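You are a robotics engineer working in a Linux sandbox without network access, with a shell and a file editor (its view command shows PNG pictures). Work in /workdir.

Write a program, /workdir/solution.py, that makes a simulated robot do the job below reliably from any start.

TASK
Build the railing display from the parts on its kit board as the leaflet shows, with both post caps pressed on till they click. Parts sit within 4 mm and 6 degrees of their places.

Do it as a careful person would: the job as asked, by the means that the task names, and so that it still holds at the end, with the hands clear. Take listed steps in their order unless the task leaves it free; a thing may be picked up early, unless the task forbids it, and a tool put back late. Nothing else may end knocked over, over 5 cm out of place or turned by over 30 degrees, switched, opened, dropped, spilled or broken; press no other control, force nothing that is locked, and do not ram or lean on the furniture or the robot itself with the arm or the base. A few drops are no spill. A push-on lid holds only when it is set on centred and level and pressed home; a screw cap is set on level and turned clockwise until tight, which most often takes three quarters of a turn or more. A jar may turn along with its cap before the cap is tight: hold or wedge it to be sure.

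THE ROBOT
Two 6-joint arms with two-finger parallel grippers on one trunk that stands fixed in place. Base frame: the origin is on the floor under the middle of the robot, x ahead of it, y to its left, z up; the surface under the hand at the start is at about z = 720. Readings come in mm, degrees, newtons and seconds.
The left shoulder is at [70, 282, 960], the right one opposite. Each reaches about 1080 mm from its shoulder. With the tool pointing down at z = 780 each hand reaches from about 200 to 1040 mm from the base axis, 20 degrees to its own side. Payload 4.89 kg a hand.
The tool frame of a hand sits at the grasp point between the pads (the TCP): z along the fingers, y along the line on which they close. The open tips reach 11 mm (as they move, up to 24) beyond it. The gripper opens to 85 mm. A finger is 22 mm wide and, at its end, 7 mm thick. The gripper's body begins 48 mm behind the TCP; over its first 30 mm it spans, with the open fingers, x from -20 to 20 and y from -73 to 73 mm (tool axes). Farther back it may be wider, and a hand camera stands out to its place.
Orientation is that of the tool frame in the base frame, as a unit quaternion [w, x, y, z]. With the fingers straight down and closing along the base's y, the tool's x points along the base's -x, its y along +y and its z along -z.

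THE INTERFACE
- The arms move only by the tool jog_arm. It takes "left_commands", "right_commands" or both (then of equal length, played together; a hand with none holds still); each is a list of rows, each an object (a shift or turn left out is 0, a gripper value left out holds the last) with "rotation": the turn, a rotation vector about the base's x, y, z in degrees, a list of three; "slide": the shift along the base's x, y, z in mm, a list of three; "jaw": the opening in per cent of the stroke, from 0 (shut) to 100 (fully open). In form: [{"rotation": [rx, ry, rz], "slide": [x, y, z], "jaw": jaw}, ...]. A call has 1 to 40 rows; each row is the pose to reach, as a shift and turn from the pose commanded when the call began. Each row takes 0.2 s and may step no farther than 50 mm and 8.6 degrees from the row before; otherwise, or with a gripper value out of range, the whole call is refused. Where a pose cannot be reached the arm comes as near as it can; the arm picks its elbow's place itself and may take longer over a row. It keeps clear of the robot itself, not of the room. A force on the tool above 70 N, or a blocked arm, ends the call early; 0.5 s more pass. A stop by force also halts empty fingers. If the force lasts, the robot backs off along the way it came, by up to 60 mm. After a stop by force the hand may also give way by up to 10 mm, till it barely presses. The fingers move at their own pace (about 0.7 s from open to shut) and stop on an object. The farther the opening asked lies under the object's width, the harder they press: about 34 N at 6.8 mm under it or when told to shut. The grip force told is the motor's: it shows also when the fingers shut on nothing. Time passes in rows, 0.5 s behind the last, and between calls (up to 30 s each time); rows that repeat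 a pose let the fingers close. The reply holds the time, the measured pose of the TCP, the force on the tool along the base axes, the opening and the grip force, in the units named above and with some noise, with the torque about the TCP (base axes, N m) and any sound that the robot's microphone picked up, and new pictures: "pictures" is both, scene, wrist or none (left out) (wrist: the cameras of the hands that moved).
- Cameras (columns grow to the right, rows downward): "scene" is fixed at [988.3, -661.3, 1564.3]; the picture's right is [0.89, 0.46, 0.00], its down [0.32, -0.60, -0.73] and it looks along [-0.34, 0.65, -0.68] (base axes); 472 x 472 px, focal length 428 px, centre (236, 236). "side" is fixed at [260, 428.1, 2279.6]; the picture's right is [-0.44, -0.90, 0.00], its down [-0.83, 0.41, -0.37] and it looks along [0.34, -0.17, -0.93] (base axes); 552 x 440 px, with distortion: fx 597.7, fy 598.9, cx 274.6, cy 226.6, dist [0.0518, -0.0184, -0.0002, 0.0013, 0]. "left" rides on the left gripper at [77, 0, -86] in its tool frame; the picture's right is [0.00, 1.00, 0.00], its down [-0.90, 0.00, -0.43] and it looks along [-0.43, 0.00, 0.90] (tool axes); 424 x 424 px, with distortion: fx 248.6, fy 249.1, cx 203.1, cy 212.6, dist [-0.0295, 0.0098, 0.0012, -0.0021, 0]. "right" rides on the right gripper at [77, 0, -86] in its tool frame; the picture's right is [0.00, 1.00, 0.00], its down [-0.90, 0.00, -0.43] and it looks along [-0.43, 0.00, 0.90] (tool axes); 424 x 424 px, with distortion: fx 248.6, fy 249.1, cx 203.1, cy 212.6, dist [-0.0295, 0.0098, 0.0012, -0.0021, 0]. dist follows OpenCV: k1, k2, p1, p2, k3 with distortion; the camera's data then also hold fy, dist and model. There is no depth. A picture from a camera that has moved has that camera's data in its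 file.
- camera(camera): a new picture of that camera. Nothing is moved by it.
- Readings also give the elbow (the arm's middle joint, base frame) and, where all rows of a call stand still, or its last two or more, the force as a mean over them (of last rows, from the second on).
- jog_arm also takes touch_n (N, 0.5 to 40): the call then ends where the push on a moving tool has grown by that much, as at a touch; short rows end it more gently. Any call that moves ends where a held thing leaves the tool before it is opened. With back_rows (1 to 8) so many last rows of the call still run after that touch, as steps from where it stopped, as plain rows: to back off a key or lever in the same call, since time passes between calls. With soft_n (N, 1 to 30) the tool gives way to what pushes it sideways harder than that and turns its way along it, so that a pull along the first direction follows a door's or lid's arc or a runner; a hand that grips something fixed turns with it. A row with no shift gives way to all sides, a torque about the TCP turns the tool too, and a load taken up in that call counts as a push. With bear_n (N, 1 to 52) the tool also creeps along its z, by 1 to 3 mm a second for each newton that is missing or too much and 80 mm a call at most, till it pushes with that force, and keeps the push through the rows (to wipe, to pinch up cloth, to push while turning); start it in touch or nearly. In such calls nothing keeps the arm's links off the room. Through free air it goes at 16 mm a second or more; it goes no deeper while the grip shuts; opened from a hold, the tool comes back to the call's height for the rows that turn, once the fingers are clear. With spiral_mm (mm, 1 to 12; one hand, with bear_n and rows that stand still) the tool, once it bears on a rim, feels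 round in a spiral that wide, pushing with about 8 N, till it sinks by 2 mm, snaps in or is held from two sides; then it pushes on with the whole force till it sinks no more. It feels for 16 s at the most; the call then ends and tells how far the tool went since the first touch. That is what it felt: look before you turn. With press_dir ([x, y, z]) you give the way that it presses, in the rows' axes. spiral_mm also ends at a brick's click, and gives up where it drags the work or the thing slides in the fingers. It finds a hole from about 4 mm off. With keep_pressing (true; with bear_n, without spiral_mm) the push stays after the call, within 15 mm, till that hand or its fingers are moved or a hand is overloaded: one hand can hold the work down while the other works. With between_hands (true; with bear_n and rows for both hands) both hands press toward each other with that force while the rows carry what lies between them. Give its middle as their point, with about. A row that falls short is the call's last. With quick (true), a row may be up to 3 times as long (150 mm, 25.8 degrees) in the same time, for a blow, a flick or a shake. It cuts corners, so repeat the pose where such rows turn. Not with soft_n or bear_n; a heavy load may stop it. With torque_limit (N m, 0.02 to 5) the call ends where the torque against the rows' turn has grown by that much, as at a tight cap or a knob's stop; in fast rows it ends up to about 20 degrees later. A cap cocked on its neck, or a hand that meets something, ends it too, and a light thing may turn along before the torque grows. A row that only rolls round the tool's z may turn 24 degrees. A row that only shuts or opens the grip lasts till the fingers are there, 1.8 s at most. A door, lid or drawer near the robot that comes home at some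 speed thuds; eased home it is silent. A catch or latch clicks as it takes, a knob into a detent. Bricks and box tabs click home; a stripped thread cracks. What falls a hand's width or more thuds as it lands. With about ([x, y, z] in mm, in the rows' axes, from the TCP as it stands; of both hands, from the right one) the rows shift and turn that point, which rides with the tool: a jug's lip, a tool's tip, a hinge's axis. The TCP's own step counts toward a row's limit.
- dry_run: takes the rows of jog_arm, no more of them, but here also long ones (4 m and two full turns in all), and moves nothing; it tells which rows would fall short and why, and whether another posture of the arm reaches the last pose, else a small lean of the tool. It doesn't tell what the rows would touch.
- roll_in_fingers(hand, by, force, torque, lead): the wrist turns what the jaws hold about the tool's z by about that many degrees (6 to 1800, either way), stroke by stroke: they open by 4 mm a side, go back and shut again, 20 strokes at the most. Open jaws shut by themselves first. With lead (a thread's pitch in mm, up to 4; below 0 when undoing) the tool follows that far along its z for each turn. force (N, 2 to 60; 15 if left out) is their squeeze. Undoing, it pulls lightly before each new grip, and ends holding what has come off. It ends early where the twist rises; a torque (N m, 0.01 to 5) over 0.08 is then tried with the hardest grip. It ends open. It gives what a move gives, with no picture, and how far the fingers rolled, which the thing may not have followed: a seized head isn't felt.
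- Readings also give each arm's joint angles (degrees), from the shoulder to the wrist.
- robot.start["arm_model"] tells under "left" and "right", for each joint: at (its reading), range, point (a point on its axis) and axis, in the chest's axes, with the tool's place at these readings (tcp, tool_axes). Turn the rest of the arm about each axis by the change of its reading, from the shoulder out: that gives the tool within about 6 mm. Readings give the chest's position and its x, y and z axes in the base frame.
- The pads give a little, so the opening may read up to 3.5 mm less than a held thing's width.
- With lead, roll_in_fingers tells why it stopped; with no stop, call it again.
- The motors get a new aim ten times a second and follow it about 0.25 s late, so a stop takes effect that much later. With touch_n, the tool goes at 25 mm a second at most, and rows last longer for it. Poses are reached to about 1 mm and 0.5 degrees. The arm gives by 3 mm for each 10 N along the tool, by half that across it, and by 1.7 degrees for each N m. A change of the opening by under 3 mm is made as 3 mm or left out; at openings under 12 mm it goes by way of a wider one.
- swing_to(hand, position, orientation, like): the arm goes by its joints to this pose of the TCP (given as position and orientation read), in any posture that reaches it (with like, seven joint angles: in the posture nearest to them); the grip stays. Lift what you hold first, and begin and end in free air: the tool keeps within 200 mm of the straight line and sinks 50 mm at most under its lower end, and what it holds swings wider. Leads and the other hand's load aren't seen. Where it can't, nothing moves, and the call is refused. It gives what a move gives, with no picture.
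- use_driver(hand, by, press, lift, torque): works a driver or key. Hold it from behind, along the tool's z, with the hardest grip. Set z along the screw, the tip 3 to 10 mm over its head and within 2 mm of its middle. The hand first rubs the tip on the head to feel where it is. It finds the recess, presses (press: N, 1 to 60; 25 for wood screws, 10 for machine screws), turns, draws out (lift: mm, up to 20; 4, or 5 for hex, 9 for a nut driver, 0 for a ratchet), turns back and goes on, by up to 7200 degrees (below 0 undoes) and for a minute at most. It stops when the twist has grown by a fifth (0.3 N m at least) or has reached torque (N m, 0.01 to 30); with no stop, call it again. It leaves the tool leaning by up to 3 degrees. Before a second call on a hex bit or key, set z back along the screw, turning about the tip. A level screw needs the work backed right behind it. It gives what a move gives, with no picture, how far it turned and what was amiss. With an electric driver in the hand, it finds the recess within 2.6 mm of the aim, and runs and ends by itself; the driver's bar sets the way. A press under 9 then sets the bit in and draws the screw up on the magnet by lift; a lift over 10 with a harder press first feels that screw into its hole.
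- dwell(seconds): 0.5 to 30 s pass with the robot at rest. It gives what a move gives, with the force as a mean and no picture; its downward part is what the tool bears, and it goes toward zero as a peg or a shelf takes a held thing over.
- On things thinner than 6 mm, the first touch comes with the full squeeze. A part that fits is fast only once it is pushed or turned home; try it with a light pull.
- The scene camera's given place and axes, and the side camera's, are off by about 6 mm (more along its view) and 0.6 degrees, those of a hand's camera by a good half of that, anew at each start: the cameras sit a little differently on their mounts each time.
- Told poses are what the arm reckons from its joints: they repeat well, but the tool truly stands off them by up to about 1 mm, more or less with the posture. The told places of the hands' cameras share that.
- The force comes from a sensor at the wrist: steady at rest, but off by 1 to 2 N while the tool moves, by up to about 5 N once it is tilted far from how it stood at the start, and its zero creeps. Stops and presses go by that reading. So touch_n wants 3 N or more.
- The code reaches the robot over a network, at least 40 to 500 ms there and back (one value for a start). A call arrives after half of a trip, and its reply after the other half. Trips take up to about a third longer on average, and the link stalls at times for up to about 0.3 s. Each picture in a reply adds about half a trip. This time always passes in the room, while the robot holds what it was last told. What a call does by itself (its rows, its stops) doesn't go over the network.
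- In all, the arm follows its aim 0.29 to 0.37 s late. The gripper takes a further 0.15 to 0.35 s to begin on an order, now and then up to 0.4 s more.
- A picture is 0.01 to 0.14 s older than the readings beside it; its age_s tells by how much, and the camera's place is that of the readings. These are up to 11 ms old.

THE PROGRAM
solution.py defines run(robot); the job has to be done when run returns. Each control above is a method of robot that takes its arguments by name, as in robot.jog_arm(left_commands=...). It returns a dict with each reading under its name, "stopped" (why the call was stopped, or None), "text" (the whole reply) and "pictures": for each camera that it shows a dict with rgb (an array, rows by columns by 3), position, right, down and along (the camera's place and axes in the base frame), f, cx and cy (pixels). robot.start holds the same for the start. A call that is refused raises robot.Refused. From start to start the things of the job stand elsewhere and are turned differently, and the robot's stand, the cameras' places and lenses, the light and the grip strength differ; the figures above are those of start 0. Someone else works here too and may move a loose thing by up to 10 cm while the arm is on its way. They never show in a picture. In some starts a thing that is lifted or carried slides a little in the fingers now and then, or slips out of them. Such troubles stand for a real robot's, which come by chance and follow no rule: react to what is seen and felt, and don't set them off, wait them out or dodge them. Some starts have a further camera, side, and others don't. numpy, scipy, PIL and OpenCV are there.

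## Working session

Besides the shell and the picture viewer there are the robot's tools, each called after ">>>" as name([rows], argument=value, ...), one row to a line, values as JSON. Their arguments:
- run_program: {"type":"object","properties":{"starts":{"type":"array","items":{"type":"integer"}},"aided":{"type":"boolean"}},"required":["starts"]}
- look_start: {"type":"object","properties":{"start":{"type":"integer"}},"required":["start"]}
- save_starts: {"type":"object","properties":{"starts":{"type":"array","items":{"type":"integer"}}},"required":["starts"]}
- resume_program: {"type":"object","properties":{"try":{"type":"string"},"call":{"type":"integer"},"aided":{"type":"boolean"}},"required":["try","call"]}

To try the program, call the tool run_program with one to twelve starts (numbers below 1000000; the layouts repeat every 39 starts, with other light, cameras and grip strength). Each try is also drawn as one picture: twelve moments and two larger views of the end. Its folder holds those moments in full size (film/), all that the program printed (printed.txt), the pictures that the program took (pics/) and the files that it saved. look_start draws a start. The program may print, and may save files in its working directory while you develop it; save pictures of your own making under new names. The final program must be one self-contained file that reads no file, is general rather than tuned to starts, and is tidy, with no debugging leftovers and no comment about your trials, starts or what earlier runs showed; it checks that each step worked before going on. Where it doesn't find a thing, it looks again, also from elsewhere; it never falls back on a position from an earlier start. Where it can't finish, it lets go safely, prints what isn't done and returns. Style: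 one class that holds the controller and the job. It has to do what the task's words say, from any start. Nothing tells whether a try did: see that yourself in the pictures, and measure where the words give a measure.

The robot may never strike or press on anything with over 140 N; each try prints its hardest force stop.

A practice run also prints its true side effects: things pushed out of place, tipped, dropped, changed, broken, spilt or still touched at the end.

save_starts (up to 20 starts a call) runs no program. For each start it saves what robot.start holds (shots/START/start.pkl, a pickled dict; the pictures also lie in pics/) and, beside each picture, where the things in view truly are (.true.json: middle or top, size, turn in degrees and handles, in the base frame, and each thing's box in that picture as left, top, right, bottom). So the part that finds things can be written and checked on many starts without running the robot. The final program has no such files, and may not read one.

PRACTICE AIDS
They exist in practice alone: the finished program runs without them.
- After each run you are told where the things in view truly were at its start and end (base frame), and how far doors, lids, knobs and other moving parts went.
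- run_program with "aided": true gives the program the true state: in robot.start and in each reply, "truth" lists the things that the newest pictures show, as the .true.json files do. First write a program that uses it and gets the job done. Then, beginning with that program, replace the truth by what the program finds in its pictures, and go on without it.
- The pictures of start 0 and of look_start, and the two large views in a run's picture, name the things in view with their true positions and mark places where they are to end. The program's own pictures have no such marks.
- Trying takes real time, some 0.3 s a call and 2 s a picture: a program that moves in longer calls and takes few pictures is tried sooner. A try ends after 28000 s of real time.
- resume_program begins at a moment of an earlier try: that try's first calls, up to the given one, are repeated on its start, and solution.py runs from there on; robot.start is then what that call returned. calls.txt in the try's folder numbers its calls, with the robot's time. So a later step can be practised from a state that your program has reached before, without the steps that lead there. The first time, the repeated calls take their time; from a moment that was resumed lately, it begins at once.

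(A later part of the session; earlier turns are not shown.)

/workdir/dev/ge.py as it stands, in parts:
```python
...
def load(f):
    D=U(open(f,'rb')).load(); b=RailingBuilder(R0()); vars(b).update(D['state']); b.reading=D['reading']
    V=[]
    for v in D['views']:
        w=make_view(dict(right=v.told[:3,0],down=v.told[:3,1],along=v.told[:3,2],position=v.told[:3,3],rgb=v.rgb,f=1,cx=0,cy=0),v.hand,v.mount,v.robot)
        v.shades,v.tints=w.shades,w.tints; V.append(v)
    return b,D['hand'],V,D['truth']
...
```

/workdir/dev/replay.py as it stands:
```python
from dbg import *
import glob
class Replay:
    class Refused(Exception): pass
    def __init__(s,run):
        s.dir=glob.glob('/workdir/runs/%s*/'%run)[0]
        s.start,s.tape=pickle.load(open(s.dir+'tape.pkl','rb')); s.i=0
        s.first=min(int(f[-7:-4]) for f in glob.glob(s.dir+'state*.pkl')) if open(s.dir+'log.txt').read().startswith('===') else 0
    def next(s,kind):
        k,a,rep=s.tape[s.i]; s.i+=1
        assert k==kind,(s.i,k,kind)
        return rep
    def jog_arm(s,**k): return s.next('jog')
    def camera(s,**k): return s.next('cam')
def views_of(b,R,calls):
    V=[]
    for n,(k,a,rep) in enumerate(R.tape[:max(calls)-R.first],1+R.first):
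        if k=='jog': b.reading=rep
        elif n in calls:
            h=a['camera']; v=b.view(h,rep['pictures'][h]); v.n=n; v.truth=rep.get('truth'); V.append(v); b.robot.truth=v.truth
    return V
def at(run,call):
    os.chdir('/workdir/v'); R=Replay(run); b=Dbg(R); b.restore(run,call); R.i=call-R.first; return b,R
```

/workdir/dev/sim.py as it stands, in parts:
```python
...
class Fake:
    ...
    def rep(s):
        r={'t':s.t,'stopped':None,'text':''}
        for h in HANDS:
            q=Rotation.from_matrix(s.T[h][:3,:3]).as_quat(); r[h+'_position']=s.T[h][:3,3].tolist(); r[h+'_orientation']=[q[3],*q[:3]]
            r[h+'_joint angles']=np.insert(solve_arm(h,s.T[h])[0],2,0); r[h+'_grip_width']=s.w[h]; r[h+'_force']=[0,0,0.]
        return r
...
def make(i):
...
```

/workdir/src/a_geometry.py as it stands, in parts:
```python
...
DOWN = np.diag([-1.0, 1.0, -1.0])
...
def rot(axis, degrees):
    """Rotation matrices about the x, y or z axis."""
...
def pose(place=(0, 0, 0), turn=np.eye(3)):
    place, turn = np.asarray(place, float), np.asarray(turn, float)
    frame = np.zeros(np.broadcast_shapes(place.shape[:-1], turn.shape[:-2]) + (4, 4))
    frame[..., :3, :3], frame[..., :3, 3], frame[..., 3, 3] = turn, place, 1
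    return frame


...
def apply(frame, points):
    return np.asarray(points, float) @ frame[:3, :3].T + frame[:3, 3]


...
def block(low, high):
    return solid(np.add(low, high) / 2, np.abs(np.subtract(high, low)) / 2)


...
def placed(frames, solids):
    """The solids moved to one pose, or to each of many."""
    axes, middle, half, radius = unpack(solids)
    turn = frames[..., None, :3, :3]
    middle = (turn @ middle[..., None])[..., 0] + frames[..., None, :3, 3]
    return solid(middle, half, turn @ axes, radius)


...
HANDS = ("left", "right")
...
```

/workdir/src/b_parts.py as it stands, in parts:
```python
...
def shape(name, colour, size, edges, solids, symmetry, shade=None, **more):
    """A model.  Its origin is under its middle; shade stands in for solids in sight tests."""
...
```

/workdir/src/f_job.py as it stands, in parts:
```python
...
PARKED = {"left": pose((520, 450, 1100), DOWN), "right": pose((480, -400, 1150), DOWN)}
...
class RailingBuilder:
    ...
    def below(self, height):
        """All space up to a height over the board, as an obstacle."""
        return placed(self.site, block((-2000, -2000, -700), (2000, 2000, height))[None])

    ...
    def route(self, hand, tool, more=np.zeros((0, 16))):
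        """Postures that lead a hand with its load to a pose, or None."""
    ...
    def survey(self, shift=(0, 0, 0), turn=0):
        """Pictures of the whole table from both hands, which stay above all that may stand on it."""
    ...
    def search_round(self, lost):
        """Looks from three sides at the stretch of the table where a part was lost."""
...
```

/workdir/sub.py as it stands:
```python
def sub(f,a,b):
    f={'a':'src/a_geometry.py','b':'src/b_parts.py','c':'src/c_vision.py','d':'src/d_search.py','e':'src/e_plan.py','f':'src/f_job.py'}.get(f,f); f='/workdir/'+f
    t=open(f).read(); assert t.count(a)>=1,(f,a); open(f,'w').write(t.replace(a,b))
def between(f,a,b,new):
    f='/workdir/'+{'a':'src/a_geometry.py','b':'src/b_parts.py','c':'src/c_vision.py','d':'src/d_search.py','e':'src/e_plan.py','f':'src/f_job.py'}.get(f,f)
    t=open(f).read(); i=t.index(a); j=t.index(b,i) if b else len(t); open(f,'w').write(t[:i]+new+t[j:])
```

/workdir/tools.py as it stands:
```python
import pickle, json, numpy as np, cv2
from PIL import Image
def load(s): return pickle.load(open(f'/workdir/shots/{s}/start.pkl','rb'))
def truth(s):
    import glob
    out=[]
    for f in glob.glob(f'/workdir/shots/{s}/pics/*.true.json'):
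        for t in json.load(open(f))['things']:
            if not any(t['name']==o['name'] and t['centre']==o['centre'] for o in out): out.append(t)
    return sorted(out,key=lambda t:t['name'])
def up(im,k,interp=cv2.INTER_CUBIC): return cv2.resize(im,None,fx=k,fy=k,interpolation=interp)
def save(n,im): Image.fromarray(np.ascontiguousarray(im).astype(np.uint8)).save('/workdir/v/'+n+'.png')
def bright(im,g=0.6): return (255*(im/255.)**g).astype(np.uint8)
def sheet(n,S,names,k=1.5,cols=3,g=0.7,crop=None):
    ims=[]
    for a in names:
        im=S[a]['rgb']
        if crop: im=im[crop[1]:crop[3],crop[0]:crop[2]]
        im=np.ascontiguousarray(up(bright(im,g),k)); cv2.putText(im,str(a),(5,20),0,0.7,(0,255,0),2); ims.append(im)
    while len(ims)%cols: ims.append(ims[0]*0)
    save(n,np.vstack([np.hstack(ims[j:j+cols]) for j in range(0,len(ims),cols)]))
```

>>> run_program(starts=[8,25,31,37,38,10,1,2,4,6,9,11], aided=true)

```text
start 8: the program ran to its end; ended at 98 s after 22 calls; force stops 0; side effects: none; picture: runs/016_start8/film.png
truly, at the start (base frame, mm): white trim collar middle [808.0, 483.0, 740.0], turned -94.0 degrees; bracketed post sleeve middle [926.0, -190.0, 841.0], turned -54.0 degrees; white trim collar middle [791.0, 691.0, 738.0], turned 7.0 degrees; bracketed post sleeve middle [1040.0, -342.0, 752.0], turned -83.0 degrees; white rail support middle [927.0, 674.0, 753.0], turned 100.0 degrees; white bottom rail middle [713.0, 503.0, 746.0], turned -90.0 degrees; silver guide rail middle [710.0, 107.0, 742.0], turned -105.0 degrees; black baluster middle [808.0, -93.0, 804.0], turned -90.0 degrees; black baluster middle [808.0, -140.0, 804.0], turned -90.0 degrees; black baluster middle [808.0, -187.0, 804.0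], turned -90.0 degrees; black baluster middle [808.0, -234.0, 804.0], turned -90.0 degrees; black baluster middle [808.0, -281.0, 804.0], turned -90.0 degrees; cedar hand rail middle [703.0, -207.0, 744.0], turned -87.0 degrees; black post cap middle [892.0, 456.0, 748.0], turned 176.0 degrees; black post cap middle [918.0, 568.0, 748.0], turned -85.0 degrees; railing display base middle [863.0, 183.0, 800.0], turned -90.0 degrees
truly, at the end (base frame, mm): white trim collar middle [808.0, 483.0, 740.0], turned -94.0 degrees; bracketed post sleeve middle [926.0, -190.0, 841.0], turned -54.0 degrees; white trim collar middle [791.0, 691.0, 738.0], turned 7.0 degrees; bracketed post sleeve middle [1040.0, -342.0, 752.0], turned -83.0 degrees; white rail support middle [927.0, 674.0, 753.0], turned 100.0 degrees; white bottom rail middle [713.0, 503.0, 746.0], turned -90.0 degrees; silver guide rail middle [710.0, 107.0, 742.0], turned -105.0 degrees; black baluster middle [808.0, -93.0, 804.0], turned -90.0 degrees; black baluster middle [808.0, -140.0, 804.0], turned -90.0 degrees; black baluster middle [808.0, -187.0, 804.0], turned -90.0 degrees; black baluster middle [808.0, -234.0, 804.0], turned -90.0 degrees; black baluster middle [808.0, -281.0, 804.0], turned -90.0 degrees; cedar hand rail middle [703.0, -207.0, 744.0], turned -87.0 degrees; black post cap middle [892.0, 456.0, 748.0], turned 176.0 degrees; black post cap middle [918.0, 568.0, 748.0], turned -85.0 degrees; vice jaw middle [582.0, -580.0, 950.0], slid to -0.0 (shut 0.0, open 80.0)
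truly, parts that move: vice jaw slides from 0 (shut) to 80 (open) mm: -0 at the start, -0 to -0 on the way, -0 at the end
collar: it is nowhere to be seen; trying again
collar: it is nowhere to be seen; trying again
Not done: 2 x collar not put in; 2 x sleeve not put in; 1 x support not put in; 1 x bottom rail not put in; 1 x guide rail not put in; 5 x baluster not put in; 1 x hand rail not put in; 2 x cap not put in

start 25: the program ran to its end; ended at 247 s after 71 calls; force stops 0; side effects: none; picture: runs/016_start25/film.png
truly, at the start (base frame, mm): white trim collar middle [758.0, 533.0, 740.0], turned -94.0 degrees; bracketed post sleeve middle [903.0, -178.0, 841.0], turned -169.0 degrees; white trim collar middle [811.0, 729.0, 740.0], turned -34.0 degrees; bracketed post sleeve middle [878.0, -336.0, 829.0], turned -83.0 degrees; white rail support middle [912.0, 686.0, 753.0], turned 53.0 degrees; white bottom rail middle [663.0, 553.0, 746.0], turned -90.0 degrees; silver guide rail middle [663.0, 233.0, 742.0], turned -90.0 degrees; black baluster middle [758.0, -43.0, 804.0], turned -90.0 degrees; black baluster middle [758.0, -90.0, 804.0], turned -90.0 degrees; black baluster middle [758.0, -137.0, 804.0], turned -90.0 degrees; black baluster middle [758.0, -184.0, 804.0], turned -90.0 degrees; black baluster middle [758.0, -231.0, 804.0], turned -90.0 degrees; cedar hand rail middle [639.0, -118.0, 744.0], turned -98.0 degrees; black post cap middle [861.0, 516.0, 748.0], turned -72.0 degrees; black post cap middle [868.0, 618.0, 748.0], turned -85.0 degrees; vice jaw middle [532.0, -530.0, 950.0], slid to -0.0 (shut 0.0, open 80.0)
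truly, at the end (base frame, mm): white trim collar middle [758.0, 533.0, 740.0], turned -94.0 degrees; bracketed post sleeve middle [903.0, -178.0, 841.0], turned -169.0 degrees; white trim collar middle [806.0, 403.0, 768.0], turned -179.0 degrees; bracketed post sleeve middle [878.0, -336.0, 829.0], turned -83.0 degrees; white rail support middle [912.0, 686.0, 753.0], turned 53.0 degrees; white bottom rail middle [663.0, 553.0, 746.0], turned -90.0 degrees; silver guide rail middle [663.0, 233.0, 742.0], turned -90.0 degrees; black baluster middle [758.0, -43.0, 804.0], turned -90.0 degrees; black baluster middle [758.0, -90.0, 804.0], turned -90.0 degrees; black baluster middle [758.0, -137.0, 804.0], turned -90.0 degrees; black baluster middle [758.0, -184.0, 804.0], turned -90.0 degrees; black baluster middle [758.0, -231.0, 804.0], turned -90.0 degrees; cedar hand rail middle [639.0, -118.0, 744.0], turned -98.0 degrees; black post cap middle [861.0, 516.0, 748.0], turned -72.0 degrees; black post cap middle [868.0, 618.0, 748.0], turned -85.0 degrees; vice jaw middle [532.0, -530.0, 950.0], slid to -0.0 (shut 0.0, open 80.0)
truly, parts that move: vice jaw slides from 0 (shut) to 80 (open) mm: -0 at the start, -0 to -0 on the way, -0 at the end
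collar: the sleeve is no longer where it was; trying again
collar: the collar is no longer where it was; trying again
collar: it is nowhere to be seen; trying again
collar: it is nowhere to be seen; trying again
Not done: 1 x collar not put in; 2 x sleeve not put in; 1 x support not put in; 1 x bottom rail not put in; 1 x guide rail not put in; 5 x baluster not put in; 1 x hand rail not put in; 2 x cap not put in

start 31: the program ran to its end; ended at 105 s after 22 calls; force stops 0; side effects: none; picture: runs/016_start31/film.png
truly, at the start (base frame, mm): white trim collar middle [739.0, 460.0, 740.0], turned 81.0 degrees; bracketed post sleeve middle [888.0, -385.0, 828.0], turned -90.0 degrees; white trim collar middle [806.0, 582.0, 740.0], turned 179.0 degrees; bracketed post sleeve middle [821.0, -120.0, 841.0], turned -65.0 degrees; white rail support middle [719.0, 707.0, 732.0], turned 176.0 degrees; white bottom rail middle [663.0, 503.0, 746.0], turned -90.0 degrees; silver guide rail middle [663.0, 183.0, 742.0], turned -90.0 degrees; black baluster middle [758.0, -93.0, 804.0], turned -90.0 degrees; black baluster middle [758.0, -140.0, 804.0], turned -90.0 degrees; black baluster middle [758.0, -187.0, 804.0], turned -90.0 degrees; black baluster middle [758.0, -234.0, 804.0], turned -90.0 degrees; black baluster middle [758.0, -281.0, 804.0], turned -90.0 degrees; cedar hand rail middle [633.0, -246.0, 744.0], turned 85.0 degrees; black post cap middle [868.0, 473.0, 748.0], turned -95.0 degrees; black post cap middle [881.0, 715.0, 738.0], turned -13.0 degrees; vice jaw middle [532.0, -580.0, 950.0], slid to -0.0 (shut 0.0, open 80.0)
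truly, at the end (base frame, mm): white trim collar middle [739.0, 460.0, 740.0], turned 81.0 degrees; bracketed post sleeve middle [888.0, -385.0, 828.0], turned -90.0 degrees; white trim collar middle [806.0, 582.0, 740.0], turned 179.0 degrees; bracketed post sleeve middle [821.0, -120.0, 841.0], turned -65.0 degrees; white rail support middle [719.0, 707.0, 732.0], turned 176.0 degrees; white bottom rail middle [663.0, 503.0, 746.0], turned -90.0 degrees; silver guide rail middle [663.0, 183.0, 742.0], turned -90.0 degrees; black baluster middle [758.0, -93.0, 804.0], turned -90.0 degrees; black baluster middle [758.0, -140.0, 804.0], turned -90.0 degrees; black baluster middle [758.0, -187.0, 804.0], turned -90.0 degrees; black baluster middle [758.0, -234.0, 804.0], turned -90.0 degrees; black baluster middle [758.0, -281.0, 804.0], turned -90.0 degrees; cedar hand rail middle [633.0, -246.0, 744.0], turned 85.0 degrees; black post cap middle [868.0, 473.0, 748.0], turned -95.0 degrees; black post cap middle [881.0, 715.0, 738.0], turned -13.0 degrees; vice jaw middle [532.0, -580.0, 950.0], slid to -0.0 (shut 0.0, open 80.0)
truly, parts that move: vice jaw slides from 0 (shut) to 80 (open) mm: -0 at the start, -0 to -0 on the way, -0 at the end
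collar: it is nowhere to be seen; trying again
collar: it is nowhere to be seen; trying again
Not done: 2 x collar not put in; 2 x sleeve not put in; 1 x support not put in; 1 x bottom rail not put in; 1 x guide rail not put in; 5 x baluster not put in; 1 x hand rail not put in; 2 x cap not put in

start 37: the program ran to its end; ended at 99 s after 22 calls; force stops 0; side effects: none; picture: runs/016_start37/film.png
truly, at the start (base frame, mm): white trim collar middle [752.0, 505.0, 740.0], turned -95.0 degrees; bracketed post sleeve middle [855.0, -368.0, 831.0], turned 86.0 degrees; white trim collar middle [720.0, 610.0, 740.0], turned 12.0 degrees; bracketed post sleeve middle [753.0, -385.0, 828.0], turned 180.0 degrees; white rail support middle [828.0, 733.0, 742.0], turned -48.0 degrees; white bottom rail middle [595.0, 573.0, 735.0], turned 90.0 degrees; silver guide rail middle [663.0, 183.0, 742.0], turned -90.0 degrees; black baluster middle [758.0, -93.0, 804.0], turned -90.0 degrees; black baluster middle [758.0, -140.0, 804.0], turned -90.0 degrees; black baluster middle [758.0, -187.0, 804.0], turned -90.0 degrees; black baluster middle [758.0, -234.0, 804.0], turned -90.0 degrees; black baluster middle [758.0, -281.0, 804.0], turned -90.0 degrees; cedar hand rail middle [618.0, -142.0, 739.0], turned -87.0 degrees; black post cap middle [845.0, 481.0, 748.0], turned 16.0 degrees; black post cap middle [886.0, 584.0, 748.0], turned 164.0 degrees; vice jaw middle [532.0, -580.0, 950.0], slid to -0.0 (shut 0.0, open 80.0)
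truly, at the end (base frame, mm): white trim collar middle [752.0, 505.0, 740.0], turned -95.0 degrees; bracketed post sleeve middle [855.0, -368.0, 831.0], turned 86.0 degrees; white trim collar middle [720.0, 610.0, 740.0], turned 12.0 degrees; bracketed post sleeve middle [753.0, -385.0, 828.0], turned 180.0 degrees; white rail support middle [828.0, 733.0, 742.0], turned -48.0 degrees; white bottom rail middle [595.0, 573.0, 735.0], turned 90.0 degrees; silver guide rail middle [663.0, 183.0, 742.0], turned -90.0 degrees; black baluster middle [758.0, -93.0, 804.0], turned -90.0 degrees; black baluster middle [758.0, -140.0, 804.0], turned -90.0 degrees; black baluster middle [758.0, -187.0, 804.0], turned -90.0 degrees; black baluster middle [758.0, -234.0, 804.0], turned -90.0 degrees; black baluster middle [758.0, -281.0, 804.0], turned -90.0 degrees; cedar hand rail middle [618.0, -142.0, 739.0], turned -87.0 degrees; black post cap middle [845.0, 481.0, 748.0], turned 16.0 degrees; black post cap middle [886.0, 584.0, 748.0], turned 164.0 degrees; vice jaw middle [532.0, -580.0, 950.0], slid to -0.0 (shut 0.0, open 80.0)
truly, parts that move: vice jaw slides from 0 (shut) to 80 (open) mm: -0 at the start, -0 to -0 on the way, -0 at the end
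collar: it is nowhere to be seen; trying again
collar: it is nowhere to be seen; trying again
Not done: 2 x collar not put in; 2 x sleeve not put in; 1 x support not put in; 1 x bottom rail not put in; 1 x guide rail not put in; 5 x baluster not put in; 1 x hand rail not put in; 2 x cap not put in

start 38: the program ran to its end; ended at 103 s after 22 calls; force stops 0; side effects: none; picture: runs/016_start38/film.png
truly, at the start (base frame, mm): white trim collar middle [850.0, 455.0, 740.0], turned 92.0 degrees; bracketed post sleeve middle [865.0, -162.0, 841.0], turned -66.0 degrees; white trim collar middle [872.0, 742.0, 729.0], turned -100.0 degrees; bracketed post sleeve middle [1035.0, -239.0, 748.0], turned 92.0 degrees; white rail support middle [764.0, 457.0, 753.0], turned 95.0 degrees; white bottom rail middle [663.0, 503.0, 746.0], turned -90.0 degrees; silver guide rail middle [663.0, 183.0, 742.0], turned -90.0 degrees; black baluster middle [758.0, -93.0, 804.0], turned -90.0 degrees; black baluster middle [758.0, -140.0, 804.0], turned -90.0 degrees; black baluster middle [758.0, -187.0, 804.0], turned -90.0 degrees; black baluster middle [758.0, -234.0, 804.0], turned -90.0 degrees; black baluster middle [758.0, -281.0, 804.0], turned -90.0 degrees; cedar hand rail middle [643.0, -180.0, 744.0], turned 101.0 degrees; black post cap middle [767.0, 694.0, 745.0], turned 4.0 degrees; black post cap middle [866.0, 583.0, 748.0], turned -93.0 degrees; railing kit board middle [768.0, 183.0, 740.0], turned -90.0 degrees
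truly, at the end (base frame, mm): white trim collar middle [850.0, 455.0, 740.0], turned 92.0 degrees; bracketed post sleeve middle [865.0, -162.0, 841.0], turned -66.0 degrees; white trim collar middle [872.0, 742.0, 729.0], turned -100.0 degrees; bracketed post sleeve middle [1035.0, -239.0, 748.0], turned 92.0 degrees; white rail support middle [764.0, 457.0, 753.0], turned 95.0 degrees; white bottom rail middle [663.0, 503.0, 746.0], turned -90.0 degrees; silver guide rail middle [663.0, 183.0, 742.0], turned -90.0 degrees; black baluster middle [758.0, -93.0, 804.0], turned -90.0 degrees; black baluster middle [758.0, -140.0, 804.0], turned -90.0 degrees; black baluster middle [758.0, -187.0, 804.0], turned -90.0 degrees; black baluster middle [758.0, -234.0, 804.0], turned -90.0 degrees; black baluster middle [758.0, -281.0, 804.0], turned -90.0 degrees; cedar hand rail middle [643.0, -180.0, 744.0], turned 101.0 degrees; black post cap middle [767.0, 694.0, 745.0], turned 4.0 degrees; black post cap middle [866.0, 583.0, 748.0], turned -93.0 degrees; vice jaw middle [532.0, -580.0, 950.0], slid to -0.0 (shut 0.0, open 80.0)
truly, parts that move: vice jaw slides from 0 (shut) to 80 (open) mm: -0 at the start, -0 to -0 on the way, -0 at the end
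collar: it is nowhere to be seen; trying again
collar: it is nowhere to be seen; trying again
Not done: 2 x collar not put in; 2 x sleeve not put in; 1 x support not put in; 1 x bottom rail not put in; 1 x guide rail not put in; 5 x baluster not put in; 1 x hand rail not put in; 2 x cap not put in

start 10: the program ran to its end; ended at 103 s after 22 calls; force stops 0; side effects: none; picture: runs/016_start10/film.png
truly, at the start (base frame, mm): white trim collar middle [799.0, 492.0, 740.0], turned -45.0 degrees; bracketed post sleeve middle [919.0, -139.0, 841.0], turned -14.0 degrees; white trim collar middle [787.0, 628.0, 740.0], turned -51.0 degrees; bracketed post sleeve middle [1083.0, -266.0, 757.0], turned 16.0 degrees; white rail support middle [948.0, 637.0, 753.0], turned 151.0 degrees; white bottom rail middle [693.0, 481.0, 746.0], turned -95.0 degrees; silver guide rail middle [713.0, 183.0, 742.0], turned -90.0 degrees; black baluster middle [808.0, -93.0, 804.0], turned -90.0 degrees; black baluster middle [808.0, -140.0, 804.0], turned -90.0 degrees; black baluster middle [808.0, -187.0, 804.0], turned -90.0 degrees; black baluster middle [808.0, -234.0, 804.0], turned -90.0 degrees; black baluster middle [808.0, -281.0, 804.0], turned -90.0 degrees; cedar hand rail middle [722.0, -166.0, 744.0], turned -92.0 degrees; black post cap middle [873.0, 736.0, 737.0], turned 17.0 degrees; black post cap middle [925.0, 529.0, 748.0], turned -10.0 degrees; vice jaw middle [583.0, -580.0, 950.0], slid to -0.0 (shut 0.0, open 80.0)
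truly, at the end (base frame, mm): white trim collar middle [799.0, 492.0, 740.0], turned -45.0 degrees; bracketed post sleeve middle [919.0, -139.0, 841.0], turned -14.0 degrees; white trim collar middle [787.0, 628.0, 740.0], turned -51.0 degrees; bracketed post sleeve middle [1083.0, -266.0, 757.0], turned 16.0 degrees; white rail support middle [948.0, 637.0, 753.0], turned 151.0 degrees; white bottom rail middle [693.0, 481.0, 746.0], turned -95.0 degrees; silver guide rail middle [713.0, 183.0, 742.0], turned -90.0 degrees; black baluster middle [808.0, -93.0, 804.0], turned -90.0 degrees; black baluster middle [808.0, -140.0, 804.0], turned -90.0 degrees; black baluster middle [808.0, -187.0, 804.0], turned -90.0 degrees; black baluster middle [808.0, -234.0, 804.0], turned -90.0 degrees; black baluster middle [808.0, -281.0, 804.0], turned -90.0 degrees; cedar hand rail middle [722.0, -166.0, 744.0], turned -92.0 degrees; black post cap middle [873.0, 736.0, 737.0], turned 17.0 degrees; black post cap middle [925.0, 529.0, 748.0], turned -10.0 degrees; vice jaw middle [583.0, -580.0, 950.0], slid to -0.0 (shut 0.0, open 80.0)
truly, parts that move: vice jaw slides from 0 (shut) to 80 (open) mm: -0 at the start, -0 to -0 on the way, -0 at the end
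collar: it is nowhere to be seen; trying again
collar: it is nowhere to be seen; trying again
Not done: 2 x collar not put in; 2 x sleeve not put in; 1 x support not put in; 1 x bottom rail not put in; 1 x guide rail not put in; 5 x baluster not put in; 1 x hand rail not put in; 2 x cap not put in

start 1: the program ran to its end; ended at 103 s after 22 calls; force stops 0; side effects: none; picture: runs/016_start1/film.png
truly, at the start (base frame, mm): white trim collar middle [801.0, 520.0, 740.0], turned -36.0 degrees; bracketed post sleeve middle [800.0, -329.0, 830.0], turned -91.0 degrees; white trim collar middle [810.0, 631.0, 740.0], turned -109.0 degrees; bracketed post sleeve middle [954.0, -35.0, 841.0], turned -3.0 degrees; white rail support middle [943.0, 767.0, 732.0], turned 179.0 degrees; white bottom rail middle [713.0, 553.0, 746.0], turned -90.0 degrees; silver guide rail middle [666.0, 255.0, 742.0], turned 87.0 degrees; black baluster middle [808.0, -43.0, 804.0], turned -90.0 degrees; black baluster middle [808.0, -90.0, 804.0], turned -90.0 degrees; black baluster middle [808.0, -137.0, 804.0], turned -90.0 degrees; black baluster middle [808.0, -184.0, 804.0], turned -90.0 degrees; black baluster middle [808.0, -231.0, 804.0], turned -90.0 degrees; cedar hand rail middle [718.0, -87.0, 744.0], turned -90.0 degrees; black post cap middle [928.0, 556.0, 748.0], turned -18.0 degrees; black post cap middle [819.0, 731.0, 748.0], turned 88.0 degrees; vice screw bar middle [508.0, -530.0, 926.0], turned to -0.0 degrees (shut 0.0, open 200.0)
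truly, at the end (base frame, mm): white trim collar middle [801.0, 520.0, 740.0], turned -36.0 degrees; bracketed post sleeve middle [800.0, -329.0, 830.0], turned -91.0 degrees; white trim collar middle [810.0, 631.0, 740.0], turned -109.0 degrees; bracketed post sleeve middle [954.0, -35.0, 841.0], turned -3.0 degrees; white rail support middle [943.0, 767.0, 732.0], turned 179.0 degrees; white bottom rail middle [713.0, 553.0, 746.0], turned -90.0 degrees; silver guide rail middle [666.0, 255.0, 742.0], turned 87.0 degrees; black baluster middle [808.0, -43.0, 804.0], turned -90.0 degrees; black baluster middle [808.0, -90.0, 804.0], turned -90.0 degrees; black baluster middle [808.0, -137.0, 804.0], turned -90.0 degrees; black baluster middle [808.0, -184.0, 804.0], turned -90.0 degrees; black baluster middle [808.0, -231.0, 804.0], turned -90.0 degrees; cedar hand rail middle [718.0, -87.0, 744.0], turned -90.0 degrees; black post cap middle [928.0, 556.0, 748.0], turned -18.0 degrees; black post cap middle [819.0, 731.0, 748.0], turned 88.0 degrees; vice jaw middle [582.0, -530.0, 950.0], slid to -0.0 (shut 0.0, open 80.0)
truly, parts that move: vice screw bar turns from 0 (shut) to 200 (open) degrees: -0 at the start, -0 to -0 on the way, -0 at the end; vice jaw slides from 0 (shut) to 80 (open) mm: -0 at the start, -0 to -0 on the way, -0 at the end
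collar: it is nowhere to be seen; trying again
collar: it is nowhere to be seen; trying again
Not done: 2 x collar not put in; 2 x sleeve not put in; 1 x support not put in; 1 x bottom rail not put in; 1 x guide rail not put in; 5 x baluster not put in; 1 x hand rail not put in; 2 x cap not put in

start 2: the program ran to its end; ended at 97 s after 22 calls; force stops 0; side effects: none; picture: runs/016_start2/film.png
truly, at the start (base frame, mm): white trim collar middle [758.0, 483.0, 740.0], turned -94.0 degrees; bracketed post sleeve middle [842.0, -160.0, 841.0], turned 98.0 degrees; white trim collar middle [744.0, 691.0, 738.0], turned 89.0 degrees; bracketed post sleeve middle [1036.0, -44.0, 748.0], turned -90.0 degrees; white rail support middle [912.0, 632.0, 753.0], turned -112.0 degrees; white bottom rail middle [624.0, 566.0, 746.0], turned -93.0 degrees; silver guide rail middle [663.0, 183.0, 742.0], turned -90.0 degrees; black baluster middle [758.0, -93.0, 804.0], turned -90.0 degrees; black baluster middle [758.0, -140.0, 804.0], turned -90.0 degrees; black baluster middle [758.0, -187.0, 804.0], turned -90.0 degrees; black baluster middle [758.0, -234.0, 804.0], turned -90.0 degrees; black baluster middle [758.0, -281.0, 804.0], turned -90.0 degrees; cedar hand rail middle [668.0, -137.0, 744.0], turned -90.0 degrees; black post cap middle [857.0, 725.0, 737.0], turned 7.0 degrees; black post cap middle [846.0, 582.0, 748.0], turned -72.0 degrees; railing display base middle [813.0, 183.0, 800.0], turned -90.0 degrees
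truly, at the end (base frame, mm): white trim collar middle [758.0, 483.0, 740.0], turned -94.0 degrees; bracketed post sleeve middle [842.0, -160.0, 841.0], turned 98.0 degrees; white trim collar middle [744.0, 691.0, 738.0], turned 89.0 degrees; bracketed post sleeve middle [1036.0, -44.0, 748.0], turned -90.0 degrees; white rail support middle [912.0, 632.0, 753.0], turned -112.0 degrees; white bottom rail middle [624.0, 566.0, 746.0], turned -93.0 degrees; silver guide rail middle [663.0, 183.0, 742.0], turned -90.0 degrees; black baluster middle [758.0, -93.0, 804.0], turned -90.0 degrees; black baluster middle [758.0, -140.0, 804.0], turned -90.0 degrees; black baluster middle [758.0, -187.0, 804.0], turned -90.0 degrees; black baluster middle [758.0, -234.0, 804.0], turned -90.0 degrees; black baluster middle [758.0, -281.0, 804.0], turned -90.0 degrees; cedar hand rail middle [668.0, -137.0, 744.0], turned -90.0 degrees; black post cap middle [857.0, 725.0, 737.0], turned 7.0 degrees; black post cap middle [846.0, 582.0, 748.0], turned -72.0 degrees; vice jaw middle [532.0, -580.0, 950.0], slid to -0.0 (shut 0.0, open 80.0)
truly, parts that move: vice jaw slides from 0 (shut) to 80 (open) mm: -0 at the start, -0 to -0 on the way, -0 at the end
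collar: it is nowhere to be seen; trying again
collar: it is nowhere to be seen; trying again
Not done: 2 x collar not put in; 2 x sleeve not put in; 1 x support not put in; 1 x bottom rail not put in; 1 x guide rail not put in; 5 x baluster not put in; 1 x hand rail not put in; 2 x cap not put in

start 4: the program ran to its end; ended at 104 s after 22 calls; force stops 0; side effects: none; picture: runs/016_start4/film.png
truly, at the start (base frame, mm): white trim collar middle [808.0, 583.0, 740.0], turned -94.0 degrees; bracketed post sleeve middle [926.0, 1.0, 841.0], turned -153.0 degrees; white trim collar middle [919.0, 807.0, 736.0], turned 177.0 degrees; bracketed post sleeve middle [787.0, -283.0, 830.0], turned -116.0 degrees; white rail support middle [883.0, 680.0, 753.0], turned 174.0 degrees; white bottom rail middle [713.0, 603.0, 746.0], turned -90.0 degrees; silver guide rail middle [713.0, 283.0, 742.0], turned -90.0 degrees; black baluster middle [808.0, 7.0, 804.0], turned -90.0 degrees; black baluster middle [808.0, -40.0, 804.0], turned -90.0 degrees; black baluster middle [808.0, -87.0, 804.0], turned -90.0 degrees; black baluster middle [808.0, -134.0, 804.0], turned -90.0 degrees; black baluster middle [808.0, -181.0, 804.0], turned -90.0 degrees; cedar hand rail middle [718.0, -37.0, 744.0], turned -90.0 degrees; black post cap middle [931.0, 604.0, 748.0], turned -174.0 degrees; black post cap middle [949.0, 680.0, 748.0], turned 179.0 degrees; vice jaw middle [582.0, -480.0, 950.0], slid to -0.0 (shut 0.0, open 80.0)
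truly, at the end (base frame, mm): white trim collar middle [808.0, 583.0, 740.0], turned -94.0 degrees; bracketed post sleeve middle [926.0, 1.0, 841.0], turned -153.0 degrees; white trim collar middle [919.0, 807.0, 736.0], turned 177.0 degrees; bracketed post sleeve middle [787.0, -283.0, 830.0], turned -116.0 degrees; white rail support middle [883.0, 680.0, 753.0], turned 174.0 degrees; white bottom rail middle [713.0, 603.0, 746.0], turned -90.0 degrees; silver guide rail middle [713.0, 283.0, 742.0], turned -90.0 degrees; black baluster middle [808.0, 7.0, 804.0], turned -90.0 degrees; black baluster middle [808.0, -40.0, 804.0], turned -90.0 degrees; black baluster middle [808.0, -87.0, 804.0], turned -90.0 degrees; black baluster middle [808.0, -134.0, 804.0], turned -90.0 degrees; black baluster middle [808.0, -181.0, 804.0], turned -90.0 degrees; cedar hand rail middle [718.0, -37.0, 744.0], turned -90.0 degrees; black post cap middle [931.0, 604.0, 748.0], turned -174.0 degrees; black post cap middle [949.0, 680.0, 748.0], turned 179.0 degrees; vice jaw middle [582.0, -480.0, 950.0], slid to -0.0 (shut 0.0, open 80.0)
truly, parts that move: vice jaw slides from 0 (shut) to 80 (open) mm: -0 at the start, -0 to -0 on the way, -0 at the end
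collar: it is nowhere to be seen; trying again
collar: it is nowhere to be seen; trying again
Not done: 2 x collar not put in; 2 x sleeve not put in; 1 x support not put in; 1 x bottom rail not put in; 1 x guide rail not put in; 5 x baluster not put in; 1 x hand rail not put in; 2 x cap not put in

start 6: the program ran to its end; ended at 100 s after 22 calls; force stops 0; side effects: none; picture: runs/016_start6/film.png
truly, at the start (base frame, mm): white trim collar middle [758.0, 483.0, 740.0], turned -94.0 degrees; bracketed post sleeve middle [824.0, -102.0, 841.0], turned -54.0 degrees; white trim collar middle [849.0, 719.0, 735.0], turned -81.0 degrees; bracketed post sleeve middle [867.0, -351.0, 830.0], turned 175.0 degrees; white rail support middle [770.0, 711.0, 742.0], turned -39.0 degrees; white bottom rail middle [684.0, 505.0, 746.0], turned -90.0 degrees; silver guide rail middle [663.0, 183.0, 742.0], turned -90.0 degrees; black baluster middle [758.0, -93.0, 804.0], turned -90.0 degrees; black baluster middle [758.0, -140.0, 804.0], turned -90.0 degrees; black baluster middle [758.0, -187.0, 804.0], turned -90.0 degrees; black baluster middle [758.0, -234.0, 804.0], turned -90.0 degrees; black baluster middle [758.0, -281.0, 804.0], turned -90.0 degrees; cedar hand rail middle [620.0, -121.0, 739.0], turned -90.0 degrees; black post cap middle [868.0, 473.0, 748.0], turned -95.0 degrees; black post cap middle [834.0, 568.0, 748.0], turned 175.0 degrees; vice jaw middle [532.0, -580.0, 950.0], slid to -0.0 (shut 0.0, open 80.0)
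truly, at the end (base frame, mm): white trim collar middle [758.0, 483.0, 740.0], turned -94.0 degrees; bracketed post sleeve middle [824.0, -102.0, 841.0], turned -54.0 degrees; white trim collar middle [849.0, 719.0, 735.0], turned -81.0 degrees; bracketed post sleeve middle [867.0, -351.0, 830.0], turned 175.0 degrees; white rail support middle [770.0, 711.0, 742.0], turned -39.0 degrees; white bottom rail middle [684.0, 505.0, 746.0], turned -90.0 degrees; silver guide rail middle [663.0, 183.0, 742.0], turned -90.0 degrees; black baluster middle [758.0, -93.0, 804.0], turned -90.0 degrees; black baluster middle [758.0, -140.0, 804.0], turned -90.0 degrees; black baluster middle [758.0, -187.0, 804.0], turned -90.0 degrees; black baluster middle [758.0, -234.0, 804.0], turned -90.0 degrees; black baluster middle [758.0, -281.0, 804.0], turned -90.0 degrees; cedar hand rail middle [620.0, -121.0, 739.0], turned -90.0 degrees; black post cap middle [868.0, 473.0, 748.0], turned -95.0 degrees; black post cap middle [834.0, 568.0, 748.0], turned 175.0 degrees; vice jaw middle [532.0, -580.0, 950.0], slid to -0.0 (shut 0.0, open 80.0)
truly, parts that move: vice jaw slides from 0 (shut) to 80 (open) mm: -0 at the start, -0 to -0 on the way, -0 at the end
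collar: it is nowhere to be seen; trying again
collar: it is nowhere to be seen; trying again
Not done: 2 x collar not put in; 2 x sleeve not put in; 1 x support not put in; 1 x bottom rail not put in; 1 x guide rail not put in; 5 x baluster not put in; 1 x hand rail not put in; 2 x cap not put in

start 9: the program ran to its end; ended at 99 s after 22 calls; force stops 0; side effects: none; picture: runs/016_start9/film.png
truly, at the start (base frame, mm): white trim collar middle [738.0, 460.0, 740.0], turned -180.0 degrees; bracketed post sleeve middle [897.0, -356.0, 830.0], turned 103.0 degrees; white trim collar middle [758.0, 598.0, 740.0], turned -86.0 degrees; bracketed post sleeve middle [893.0, -156.0, 841.0], turned 146.0 degrees; white rail support middle [787.0, 713.0, 742.0], turned -116.0 degrees; white bottom rail middle [635.0, 498.0, 746.0], turned 81.0 degrees; silver guide rail middle [660.0, 165.0, 742.0], turned 110.0 degrees; black baluster middle [758.0, -93.0, 804.0], turned -90.0 degrees; black baluster middle [758.0, -140.0, 804.0], turned -90.0 degrees; black baluster middle [758.0, -187.0, 804.0], turned -90.0 degrees; black baluster middle [758.0, -234.0, 804.0], turned -90.0 degrees; black baluster middle [758.0, -281.0, 804.0], turned -90.0 degrees; cedar hand rail middle [637.0, -169.0, 744.0], turned 94.0 degrees; black post cap middle [896.0, 465.0, 748.0], turned 91.0 degrees; black post cap middle [868.0, 677.0, 748.0], turned -148.0 degrees; vice jaw middle [532.0, -580.0, 950.0], slid to -0.0 (shut 0.0, open 80.0)
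truly, at the end (base frame, mm): white trim collar middle [738.0, 460.0, 740.0], turned -180.0 degrees; bracketed post sleeve middle [897.0, -356.0, 830.0], turned 103.0 degrees; white trim collar middle [758.0, 598.0, 740.0], turned -86.0 degrees; bracketed post sleeve middle [893.0, -156.0, 841.0], turned 146.0 degrees; white rail support middle [787.0, 713.0, 742.0], turned -116.0 degrees; white bottom rail middle [635.0, 498.0, 746.0], turned 81.0 degrees; silver guide rail middle [660.0, 165.0, 742.0], turned 110.0 degrees; black baluster middle [758.0, -93.0, 804.0], turned -90.0 degrees; black baluster middle [758.0, -140.0, 804.0], turned -90.0 degrees; black baluster middle [758.0, -187.0, 804.0], turned -90.0 degrees; black baluster middle [758.0, -234.0, 804.0], turned -90.0 degrees; black baluster middle [758.0, -281.0, 804.0], turned -90.0 degrees; cedar hand rail middle [637.0, -169.0, 744.0], turned 94.0 degrees; black post cap middle [896.0, 465.0, 748.0], turned 91.0 degrees; black post cap middle [868.0, 677.0, 748.0], turned -148.0 degrees; vice jaw middle [532.0, -580.0, 950.0], slid to -0.0 (shut 0.0, open 80.0)
truly, parts that move: vice jaw slides from 0 (shut) to 80 (open) mm: -0 at the start, -0 to -0 on the way, -0 at the end
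collar: it is nowhere to be seen; trying again
collar: it is nowhere to be seen; trying again
Not done: 2 x collar not put in; 2 x sleeve not put in; 1 x support not put in; 1 x bottom rail not put in; 1 x guide rail not put in; 5 x baluster not put in; 1 x hand rail not put in; 2 x cap not put in

start 11: the program ran to its end; ended at 191 s after 47 calls; force stops 0; side effects: none; picture: runs/016_start11/film.png
truly, at the start (base frame, mm): white trim collar middle [758.0, 483.0, 740.0], turned -94.0 degrees; bracketed post sleeve middle [897.0, -107.0, 841.0], turned -76.0 degrees; white trim collar middle [741.0, 622.0, 740.0], turned 60.0 degrees; bracketed post sleeve middle [840.0, -295.0, 841.0], turned 69.0 degrees; white rail support middle [832.0, 713.0, 732.0], turned 174.0 degrees; white bottom rail middle [663.0, 503.0, 746.0], turned -90.0 degrees; silver guide rail middle [646.0, 200.0, 742.0], turned 92.0 degrees; black baluster middle [758.0, -93.0, 804.0], turned -90.0 degrees; black baluster middle [758.0, -140.0, 804.0], turned -90.0 degrees; black baluster middle [758.0, -187.0, 804.0], turned -90.0 degrees; black baluster middle [758.0, -234.0, 804.0], turned -90.0 degrees; black baluster middle [758.0, -281.0, 804.0], turned -90.0 degrees; cedar hand rail middle [668.0, -137.0, 744.0], turned -90.0 degrees; black post cap middle [868.0, 473.0, 748.0], turned -95.0 degrees; black post cap middle [850.0, 562.0, 748.0], turned 17.0 degrees; railing display base middle [813.0, 183.0, 800.0], turned -90.0 degrees
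truly, at the end (base frame, mm): white trim collar middle [758.0, 483.0, 740.0], turned -94.0 degrees; bracketed post sleeve middle [897.0, -107.0, 841.0], turned -76.0 degrees; white trim collar middle [741.0, 622.0, 740.0], turned 60.0 degrees; bracketed post sleeve middle [840.0, -295.0, 841.0], turned 69.0 degrees; white rail support middle [832.0, 713.0, 732.0], turned 174.0 degrees; white bottom rail middle [663.0, 503.0, 746.0], turned -90.0 degrees; silver guide rail middle [646.0, 200.0, 742.0], turned 92.0 degrees; black baluster middle [758.0, -93.0, 804.0], turned -90.0 degrees; black baluster middle [758.0, -140.0, 804.0], turned -90.0 degrees; black baluster middle [758.0, -187.0, 804.0], turned -90.0 degrees; black baluster middle [758.0, -234.0, 804.0], turned -90.0 degrees; black baluster middle [758.0, -281.0, 804.0], turned -90.0 degrees; cedar hand rail middle [668.0, -137.0, 744.0], turned -90.0 degrees; black post cap middle [868.0, 473.0, 748.0], turned -95.0 degrees; black post cap middle [850.0, 562.0, 748.0], turned 17.0 degrees; vice jaw middle [532.0, -580.0, 950.0], slid to -0.0 (shut 0.0, open 80.0)
truly, parts that move: vice screw bar turns from 0 (shut) to 200 (open) degrees: -0 at the start, -0 to -0 on the way, -0 at the end; vice jaw slides from 0 (shut) to 80 (open) mm: -0 at the start, -0 to -0 on the way, -0 at the end
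collar: the collar is no longer where it was; trying again
collar: the support is no longer where it was; trying again
collar: the collar is no longer where it was; trying again
collar: it is nowhere to be seen; trying again
Not done: 2 x collar not put in; 2 x sleeve not put in; 1 x support not put in; 1 x bottom rail not put in; 1 x guide rail not put in; 5 x baluster not put in; 1 x hand rail not put in; 2 x cap not put in
```

```bash
cd /workdir && python - <<'EOF'
from sub import *
sub('f','''        """All space up to a height over the board, as an obstacle."""
        return placed(self.site, block((-2000, -2000, -700), (2000, 2000, height))[None])''','''        """The space in front of the robot up to a height over the board, as an obstacle."""
        return placed(self.site, block((-400, -2000, -700), (2000, 2000, height))[None])''')
EOF
cd dev; grep -c "route.*None" ../runs/016_start8/log.txt; cat > t2.py <<'EOF'
from sim import *
import json
for i in range(int(sys.argv[1]),39,4):
    b=make(i); th=b.things; b.things=[]
    S=pickle.load(open('/workdir/shots/%d/start.pkl'%i,'rb'))
    for h in HANDS:
        w,x,y,z=S[h+'_orientation']; b.robot.r.T[h]=pose(S[h+'_position'],Rotation.from_quat([x,y,z,w]).as_matrix())
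    b.reading=b.robot.r.rep()
    n=len(b.survey()); b.things=th
    m=len(b.survey(b.random.uniform((-35, -45, 0), (35, 45, 20)), b.random.uniform(-30, 30)))
    b.search=lambda V,*a,**k: print(len(V),end=' ')
    for t in th[3::4]:
        c=apply(t.pose,t.shape.middle)
        for h in HANDS: b.robot.r.T[h]=PARKED[h].copy()
        h='left' if c[1]>0 else 'right'; b.robot.r.T[h]=pose(np.r_[np.minimum(c[0],850),c[1],c[2]+t.shape.size[2]/2+50],rot('y',-15)@DOWN); b.reading=b.robot.r.rep()
        try: b.search_round(t)
        except Setback as e: print(e)
    print('|',i,n,m,flush=True)
EOF
(python t2.py 1 > /tmp/o1.txt 2>&1 &); python t2.py 0 2>&1 | tr '\n' ';'; sleep 4; cat /tmp/o1.txt | tr '\n' ';'
```

```text
84
3 3 3 3 | 0 12 12;3 3 3 3 | 4 12 12;3 3 3 3 | 8 12 12;3 3 3 3 | 12 12 12;3 3 3 3 | 16 12 12;3 3 3 3 | 20 12 12;3 3 3 3 | 24 12 12;3 3 3 3 | 28 12 12;3 3 3 3 | 32 12 12;3 3 3 3 | 36 12 12;3 3 3 3 | 1 12 12;3 3 3 3 | 5 12 12;3 3 3 3 | 9 12 12;3 3 3 3 | 13 12 12;3 3 3 3 | 17 12 12;3 3 3 3 | 21 12 12;3 3 3 3 | 25 12 12;3 3 3 3 | 29 12 12;3 3 3 3 | 33 12 12;3 3 3 3 | 37 12 12;
```

>>> run_program(starts=[8,37,1], aided=true)

```text
start 8: the program ran to its end; ended at 970 s after 457 calls; force stops 0; side effects: none; picture: runs/017_start8/film.png
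truly, at the start (base frame, mm): white trim collar middle [808.0, 483.0, 740.0], turned -94.0 degrees; bracketed post sleeve middle [926.0, -190.0, 841.0], turned -54.0 degrees; white trim collar middle [791.0, 691.0, 738.0], turned 7.0 degrees; bracketed post sleeve middle [1040.0, -342.0, 752.0], turned -83.0 degrees; white rail support middle [927.0, 674.0, 753.0], turned 100.0 degrees; white bottom rail middle [713.0, 503.0, 746.0], turned -90.0 degrees; silver guide rail middle [710.0, 107.0, 742.0], turned -105.0 degrees; black baluster middle [808.0, -93.0, 804.0], turned -90.0 degrees; black baluster middle [808.0, -140.0, 804.0], turned -90.0 degrees; black baluster middle [808.0, -187.0, 804.0], turned -90.0 degrees; black baluster middle [808.0, -234.0, 804.0], turned -90.0 degrees; black baluster middle [808.0, -281.0, 804.0], turned -90.0 degrees; cedar hand rail middle [703.0, -207.0, 744.0], turned -87.0 degrees; black post cap middle [892.0, 456.0, 748.0], turned 176.0 degrees; black post cap middle [918.0, 568.0, 748.0], turned -85.0 degrees; railing display base middle [863.0, 183.0, 800.0], turned -90.0 degrees
truly, at the end (base frame, mm): white trim collar middle [863.0, 12.0, 768.0], turned -90.0 degrees; bracketed post sleeve middle [863.0, 344.0, 869.0], turned -90.0 degrees; white trim collar middle [863.0, 353.0, 768.0], turned -90.0 degrees; bracketed post sleeve middle [862.0, 21.0, 869.0], turned 90.0 degrees; white rail support middle [864.0, 183.0, 781.0], turned 71.0 degrees; white bottom rail middle [862.0, 182.0, 819.0], turned -90.0 degrees; silver guide rail middle [862.0, 182.0, 945.0], turned -90.0 degrees; black baluster middle [862.0, 276.0, 882.0], turned -105.0 degrees; black baluster middle [863.0, 230.0, 882.0], turned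 -75.0 degrees; black baluster middle [862.0, 182.0, 882.0], turned -46.0 degrees; black baluster middle [862.0, 135.0, 882.0], turned -60.0 degrees; black baluster middle [862.0, 88.0, 882.0], turned -61.0 degrees; cedar hand rail middle [862.0, 182.0, 957.0], turned -90.0 degrees; black post cap middle [862.0, 12.0, 988.0], turned -90.0 degrees; black post cap middle [863.0, 353.0, 986.0], turned -90.0 degrees; vice jaw middle [582.0, -580.0, 950.0], slid to -0.0 (shut 0.0, open 80.0)
truly, parts that move: vice jaw slides from 0 (shut) to 80 (open) mm: -0 at the start, -0 to -0 on the way, -0 at the end
The railing display is built and both caps have clicked.

start 37: the program ran to its end; ended at 977 s after 438 calls; force stops 0; side effects: none; picture: runs/017_start37/film.png
truly, at the start (base frame, mm): white trim collar middle [752.0, 505.0, 740.0], turned -95.0 degrees; bracketed post sleeve middle [855.0, -368.0, 831.0], turned 86.0 degrees; white trim collar middle [720.0, 610.0, 740.0], turned 12.0 degrees; bracketed post sleeve middle [753.0, -385.0, 828.0], turned 180.0 degrees; white rail support middle [828.0, 733.0, 742.0], turned -48.0 degrees; white bottom rail middle [595.0, 573.0, 735.0], turned 90.0 degrees; silver guide rail middle [663.0, 183.0, 742.0], turned -90.0 degrees; black baluster middle [758.0, -93.0, 804.0], turned -90.0 degrees; black baluster middle [758.0, -140.0, 804.0], turned -90.0 degrees; black baluster middle [758.0, -187.0, 804.0], turned -90.0 degrees; black baluster middle [758.0, -234.0, 804.0], turned -90.0 degrees; black baluster middle [758.0, -281.0, 804.0], turned -90.0 degrees; cedar hand rail middle [618.0, -142.0, 739.0], turned -87.0 degrees; black post cap middle [845.0, 481.0, 748.0],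 turned 16.0 degrees; black post cap middle [886.0, 584.0, 748.0], turned 164.0 degrees; vice jaw middle [532.0, -580.0, 950.0], slid to -0.0 (shut 0.0, open 80.0)
truly, at the end (base frame, mm): white trim collar middle [813.0, 13.0, 768.0], turned -90.0 degrees; bracketed post sleeve middle [813.0, 21.0, 869.0], turned 90.0 degrees; white trim collar middle [813.0, 353.0, 768.0], turned -90.0 degrees; bracketed post sleeve middle [814.0, 344.0, 869.0], turned -90.0 degrees; white rail support middle [814.0, 182.0, 781.0], turned -101.0 degrees; white bottom rail middle [813.0, 182.0, 819.0], turned 90.0 degrees; silver guide rail middle [813.0, 182.0, 945.0], turned -90.0 degrees; black baluster middle [814.0, 277.0, 882.0], turned -45.0 degrees; black baluster middle [814.0, 229.0, 882.0], turned -30.0 degrees; black baluster middle [814.0, 182.0, 882.0], turned -30.0 degrees; black baluster middle [813.0, 135.0, 882.0], turned -29.0 degrees; black baluster middle [812.0, 88.0, 882.0], turned -45.0 degrees; cedar hand rail middle [814.0, 184.0, 957.0], turned 90.0 degrees; black post cap middle [814.0, 353.0, 988.0], turned -89.0 degrees; black post cap middle [813.0, 12.0, 986.0], turned -179.0 degrees; vice jaw middle [532.0, -580.0, 950.0], slid to -0.0 (shut 0.0, open 80.0)
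truly, parts that move: vice jaw slides from 0 (shut) to 80 (open) mm: -0 at the start, -0 to -0 on the way, -0 at the end
The railing display is built and both caps have clicked.

start 1: the program ran to its end; ended at 1106 s after 449 calls; force stops 0; side effects: none; picture: runs/017_start1/film.png
truly, at the start (base frame, mm): white trim collar middle [801.0, 520.0, 740.0], turned -36.0 degrees; bracketed post sleeve middle [800.0, -329.0, 830.0], turned -91.0 degrees; white trim collar middle [810.0, 631.0, 740.0], turned -109.0 degrees; bracketed post sleeve middle [954.0, -35.0, 841.0], turned -3.0 degrees; white rail support middle [943.0, 767.0, 732.0], turned 179.0 degrees; white bottom rail middle [713.0, 553.0, 746.0], turned -90.0 degrees; silver guide rail middle [666.0, 255.0, 742.0], turned 87.0 degrees; black baluster middle [808.0, -43.0, 804.0], turned -90.0 degrees; black baluster middle [808.0, -90.0, 804.0], turned -90.0 degrees; black baluster middle [808.0, -137.0, 804.0], turned -90.0 degrees; black baluster middle [808.0, -184.0, 804.0], turned -90.0 degrees; black baluster middle [808.0, -231.0, 804.0], turned -90.0 degrees; cedar hand rail middle [718.0, -87.0, 744.0], turned -90.0 degrees; black post cap middle [928.0, 556.0, 748.0], turned -18.0 degrees; black post cap middle [819.0, 731.0, 748.0], turned 88.0 degrees; vice screw bar middle [508.0, -530.0, 926.0], turned to -0.0 degrees (shut 0.0, open 200.0)
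truly, at the end (base frame, mm): white trim collar middle [863.0, 63.0, 768.0], turned 90.0 degrees; bracketed post sleeve middle [864.0, 72.0, 869.0], turned 90.0 degrees; white trim collar middle [863.0, 403.0, 768.0], turned -90.0 degrees; bracketed post sleeve middle [863.0, 394.0, 869.0], turned -90.0 degrees; white rail support middle [864.0, 233.0, 781.0], turned -23.0 degrees; white bottom rail middle [863.0, 233.0, 819.0], turned -90.0 degrees; silver guide rail middle [864.0, 233.0, 945.0], turned -90.0 degrees; black baluster middle [863.0, 327.0, 882.0], turned -105.0 degrees; black baluster middle [863.0, 280.0, 882.0], turned -45.0 degrees; black baluster middle [864.0, 233.0, 882.0], turned -60.0 degrees; black baluster middle [863.0, 187.0, 882.0], turned -46.0 degrees; black baluster middle [864.0, 138.0, 882.0], turned -41.0 degrees; cedar hand rail middle [863.0, 234.0, 957.0], turned -90.0 degrees; black post cap middle [864.0, 63.0, 986.0], turned 0.0 degrees; black post cap middle [862.0, 403.0, 988.0], turned 0.0 degrees; vice jaw middle [582.0, -530.0, 950.0], slid to -0.0 (shut 0.0, open 80.0)
truly, parts that move: vice screw bar turns from 0 (shut) to 200 (open) degrees: -0 at the start, -0 to -0 on the way, -0 at the end; vice jaw slides from 0 (shut) to 80 (open) mm: -0 at the start, -0 to -0 on the way, -0 at the end
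cap: the cap slipped out of the fingers; trying again
The railing display is built and both caps have clicked.
```

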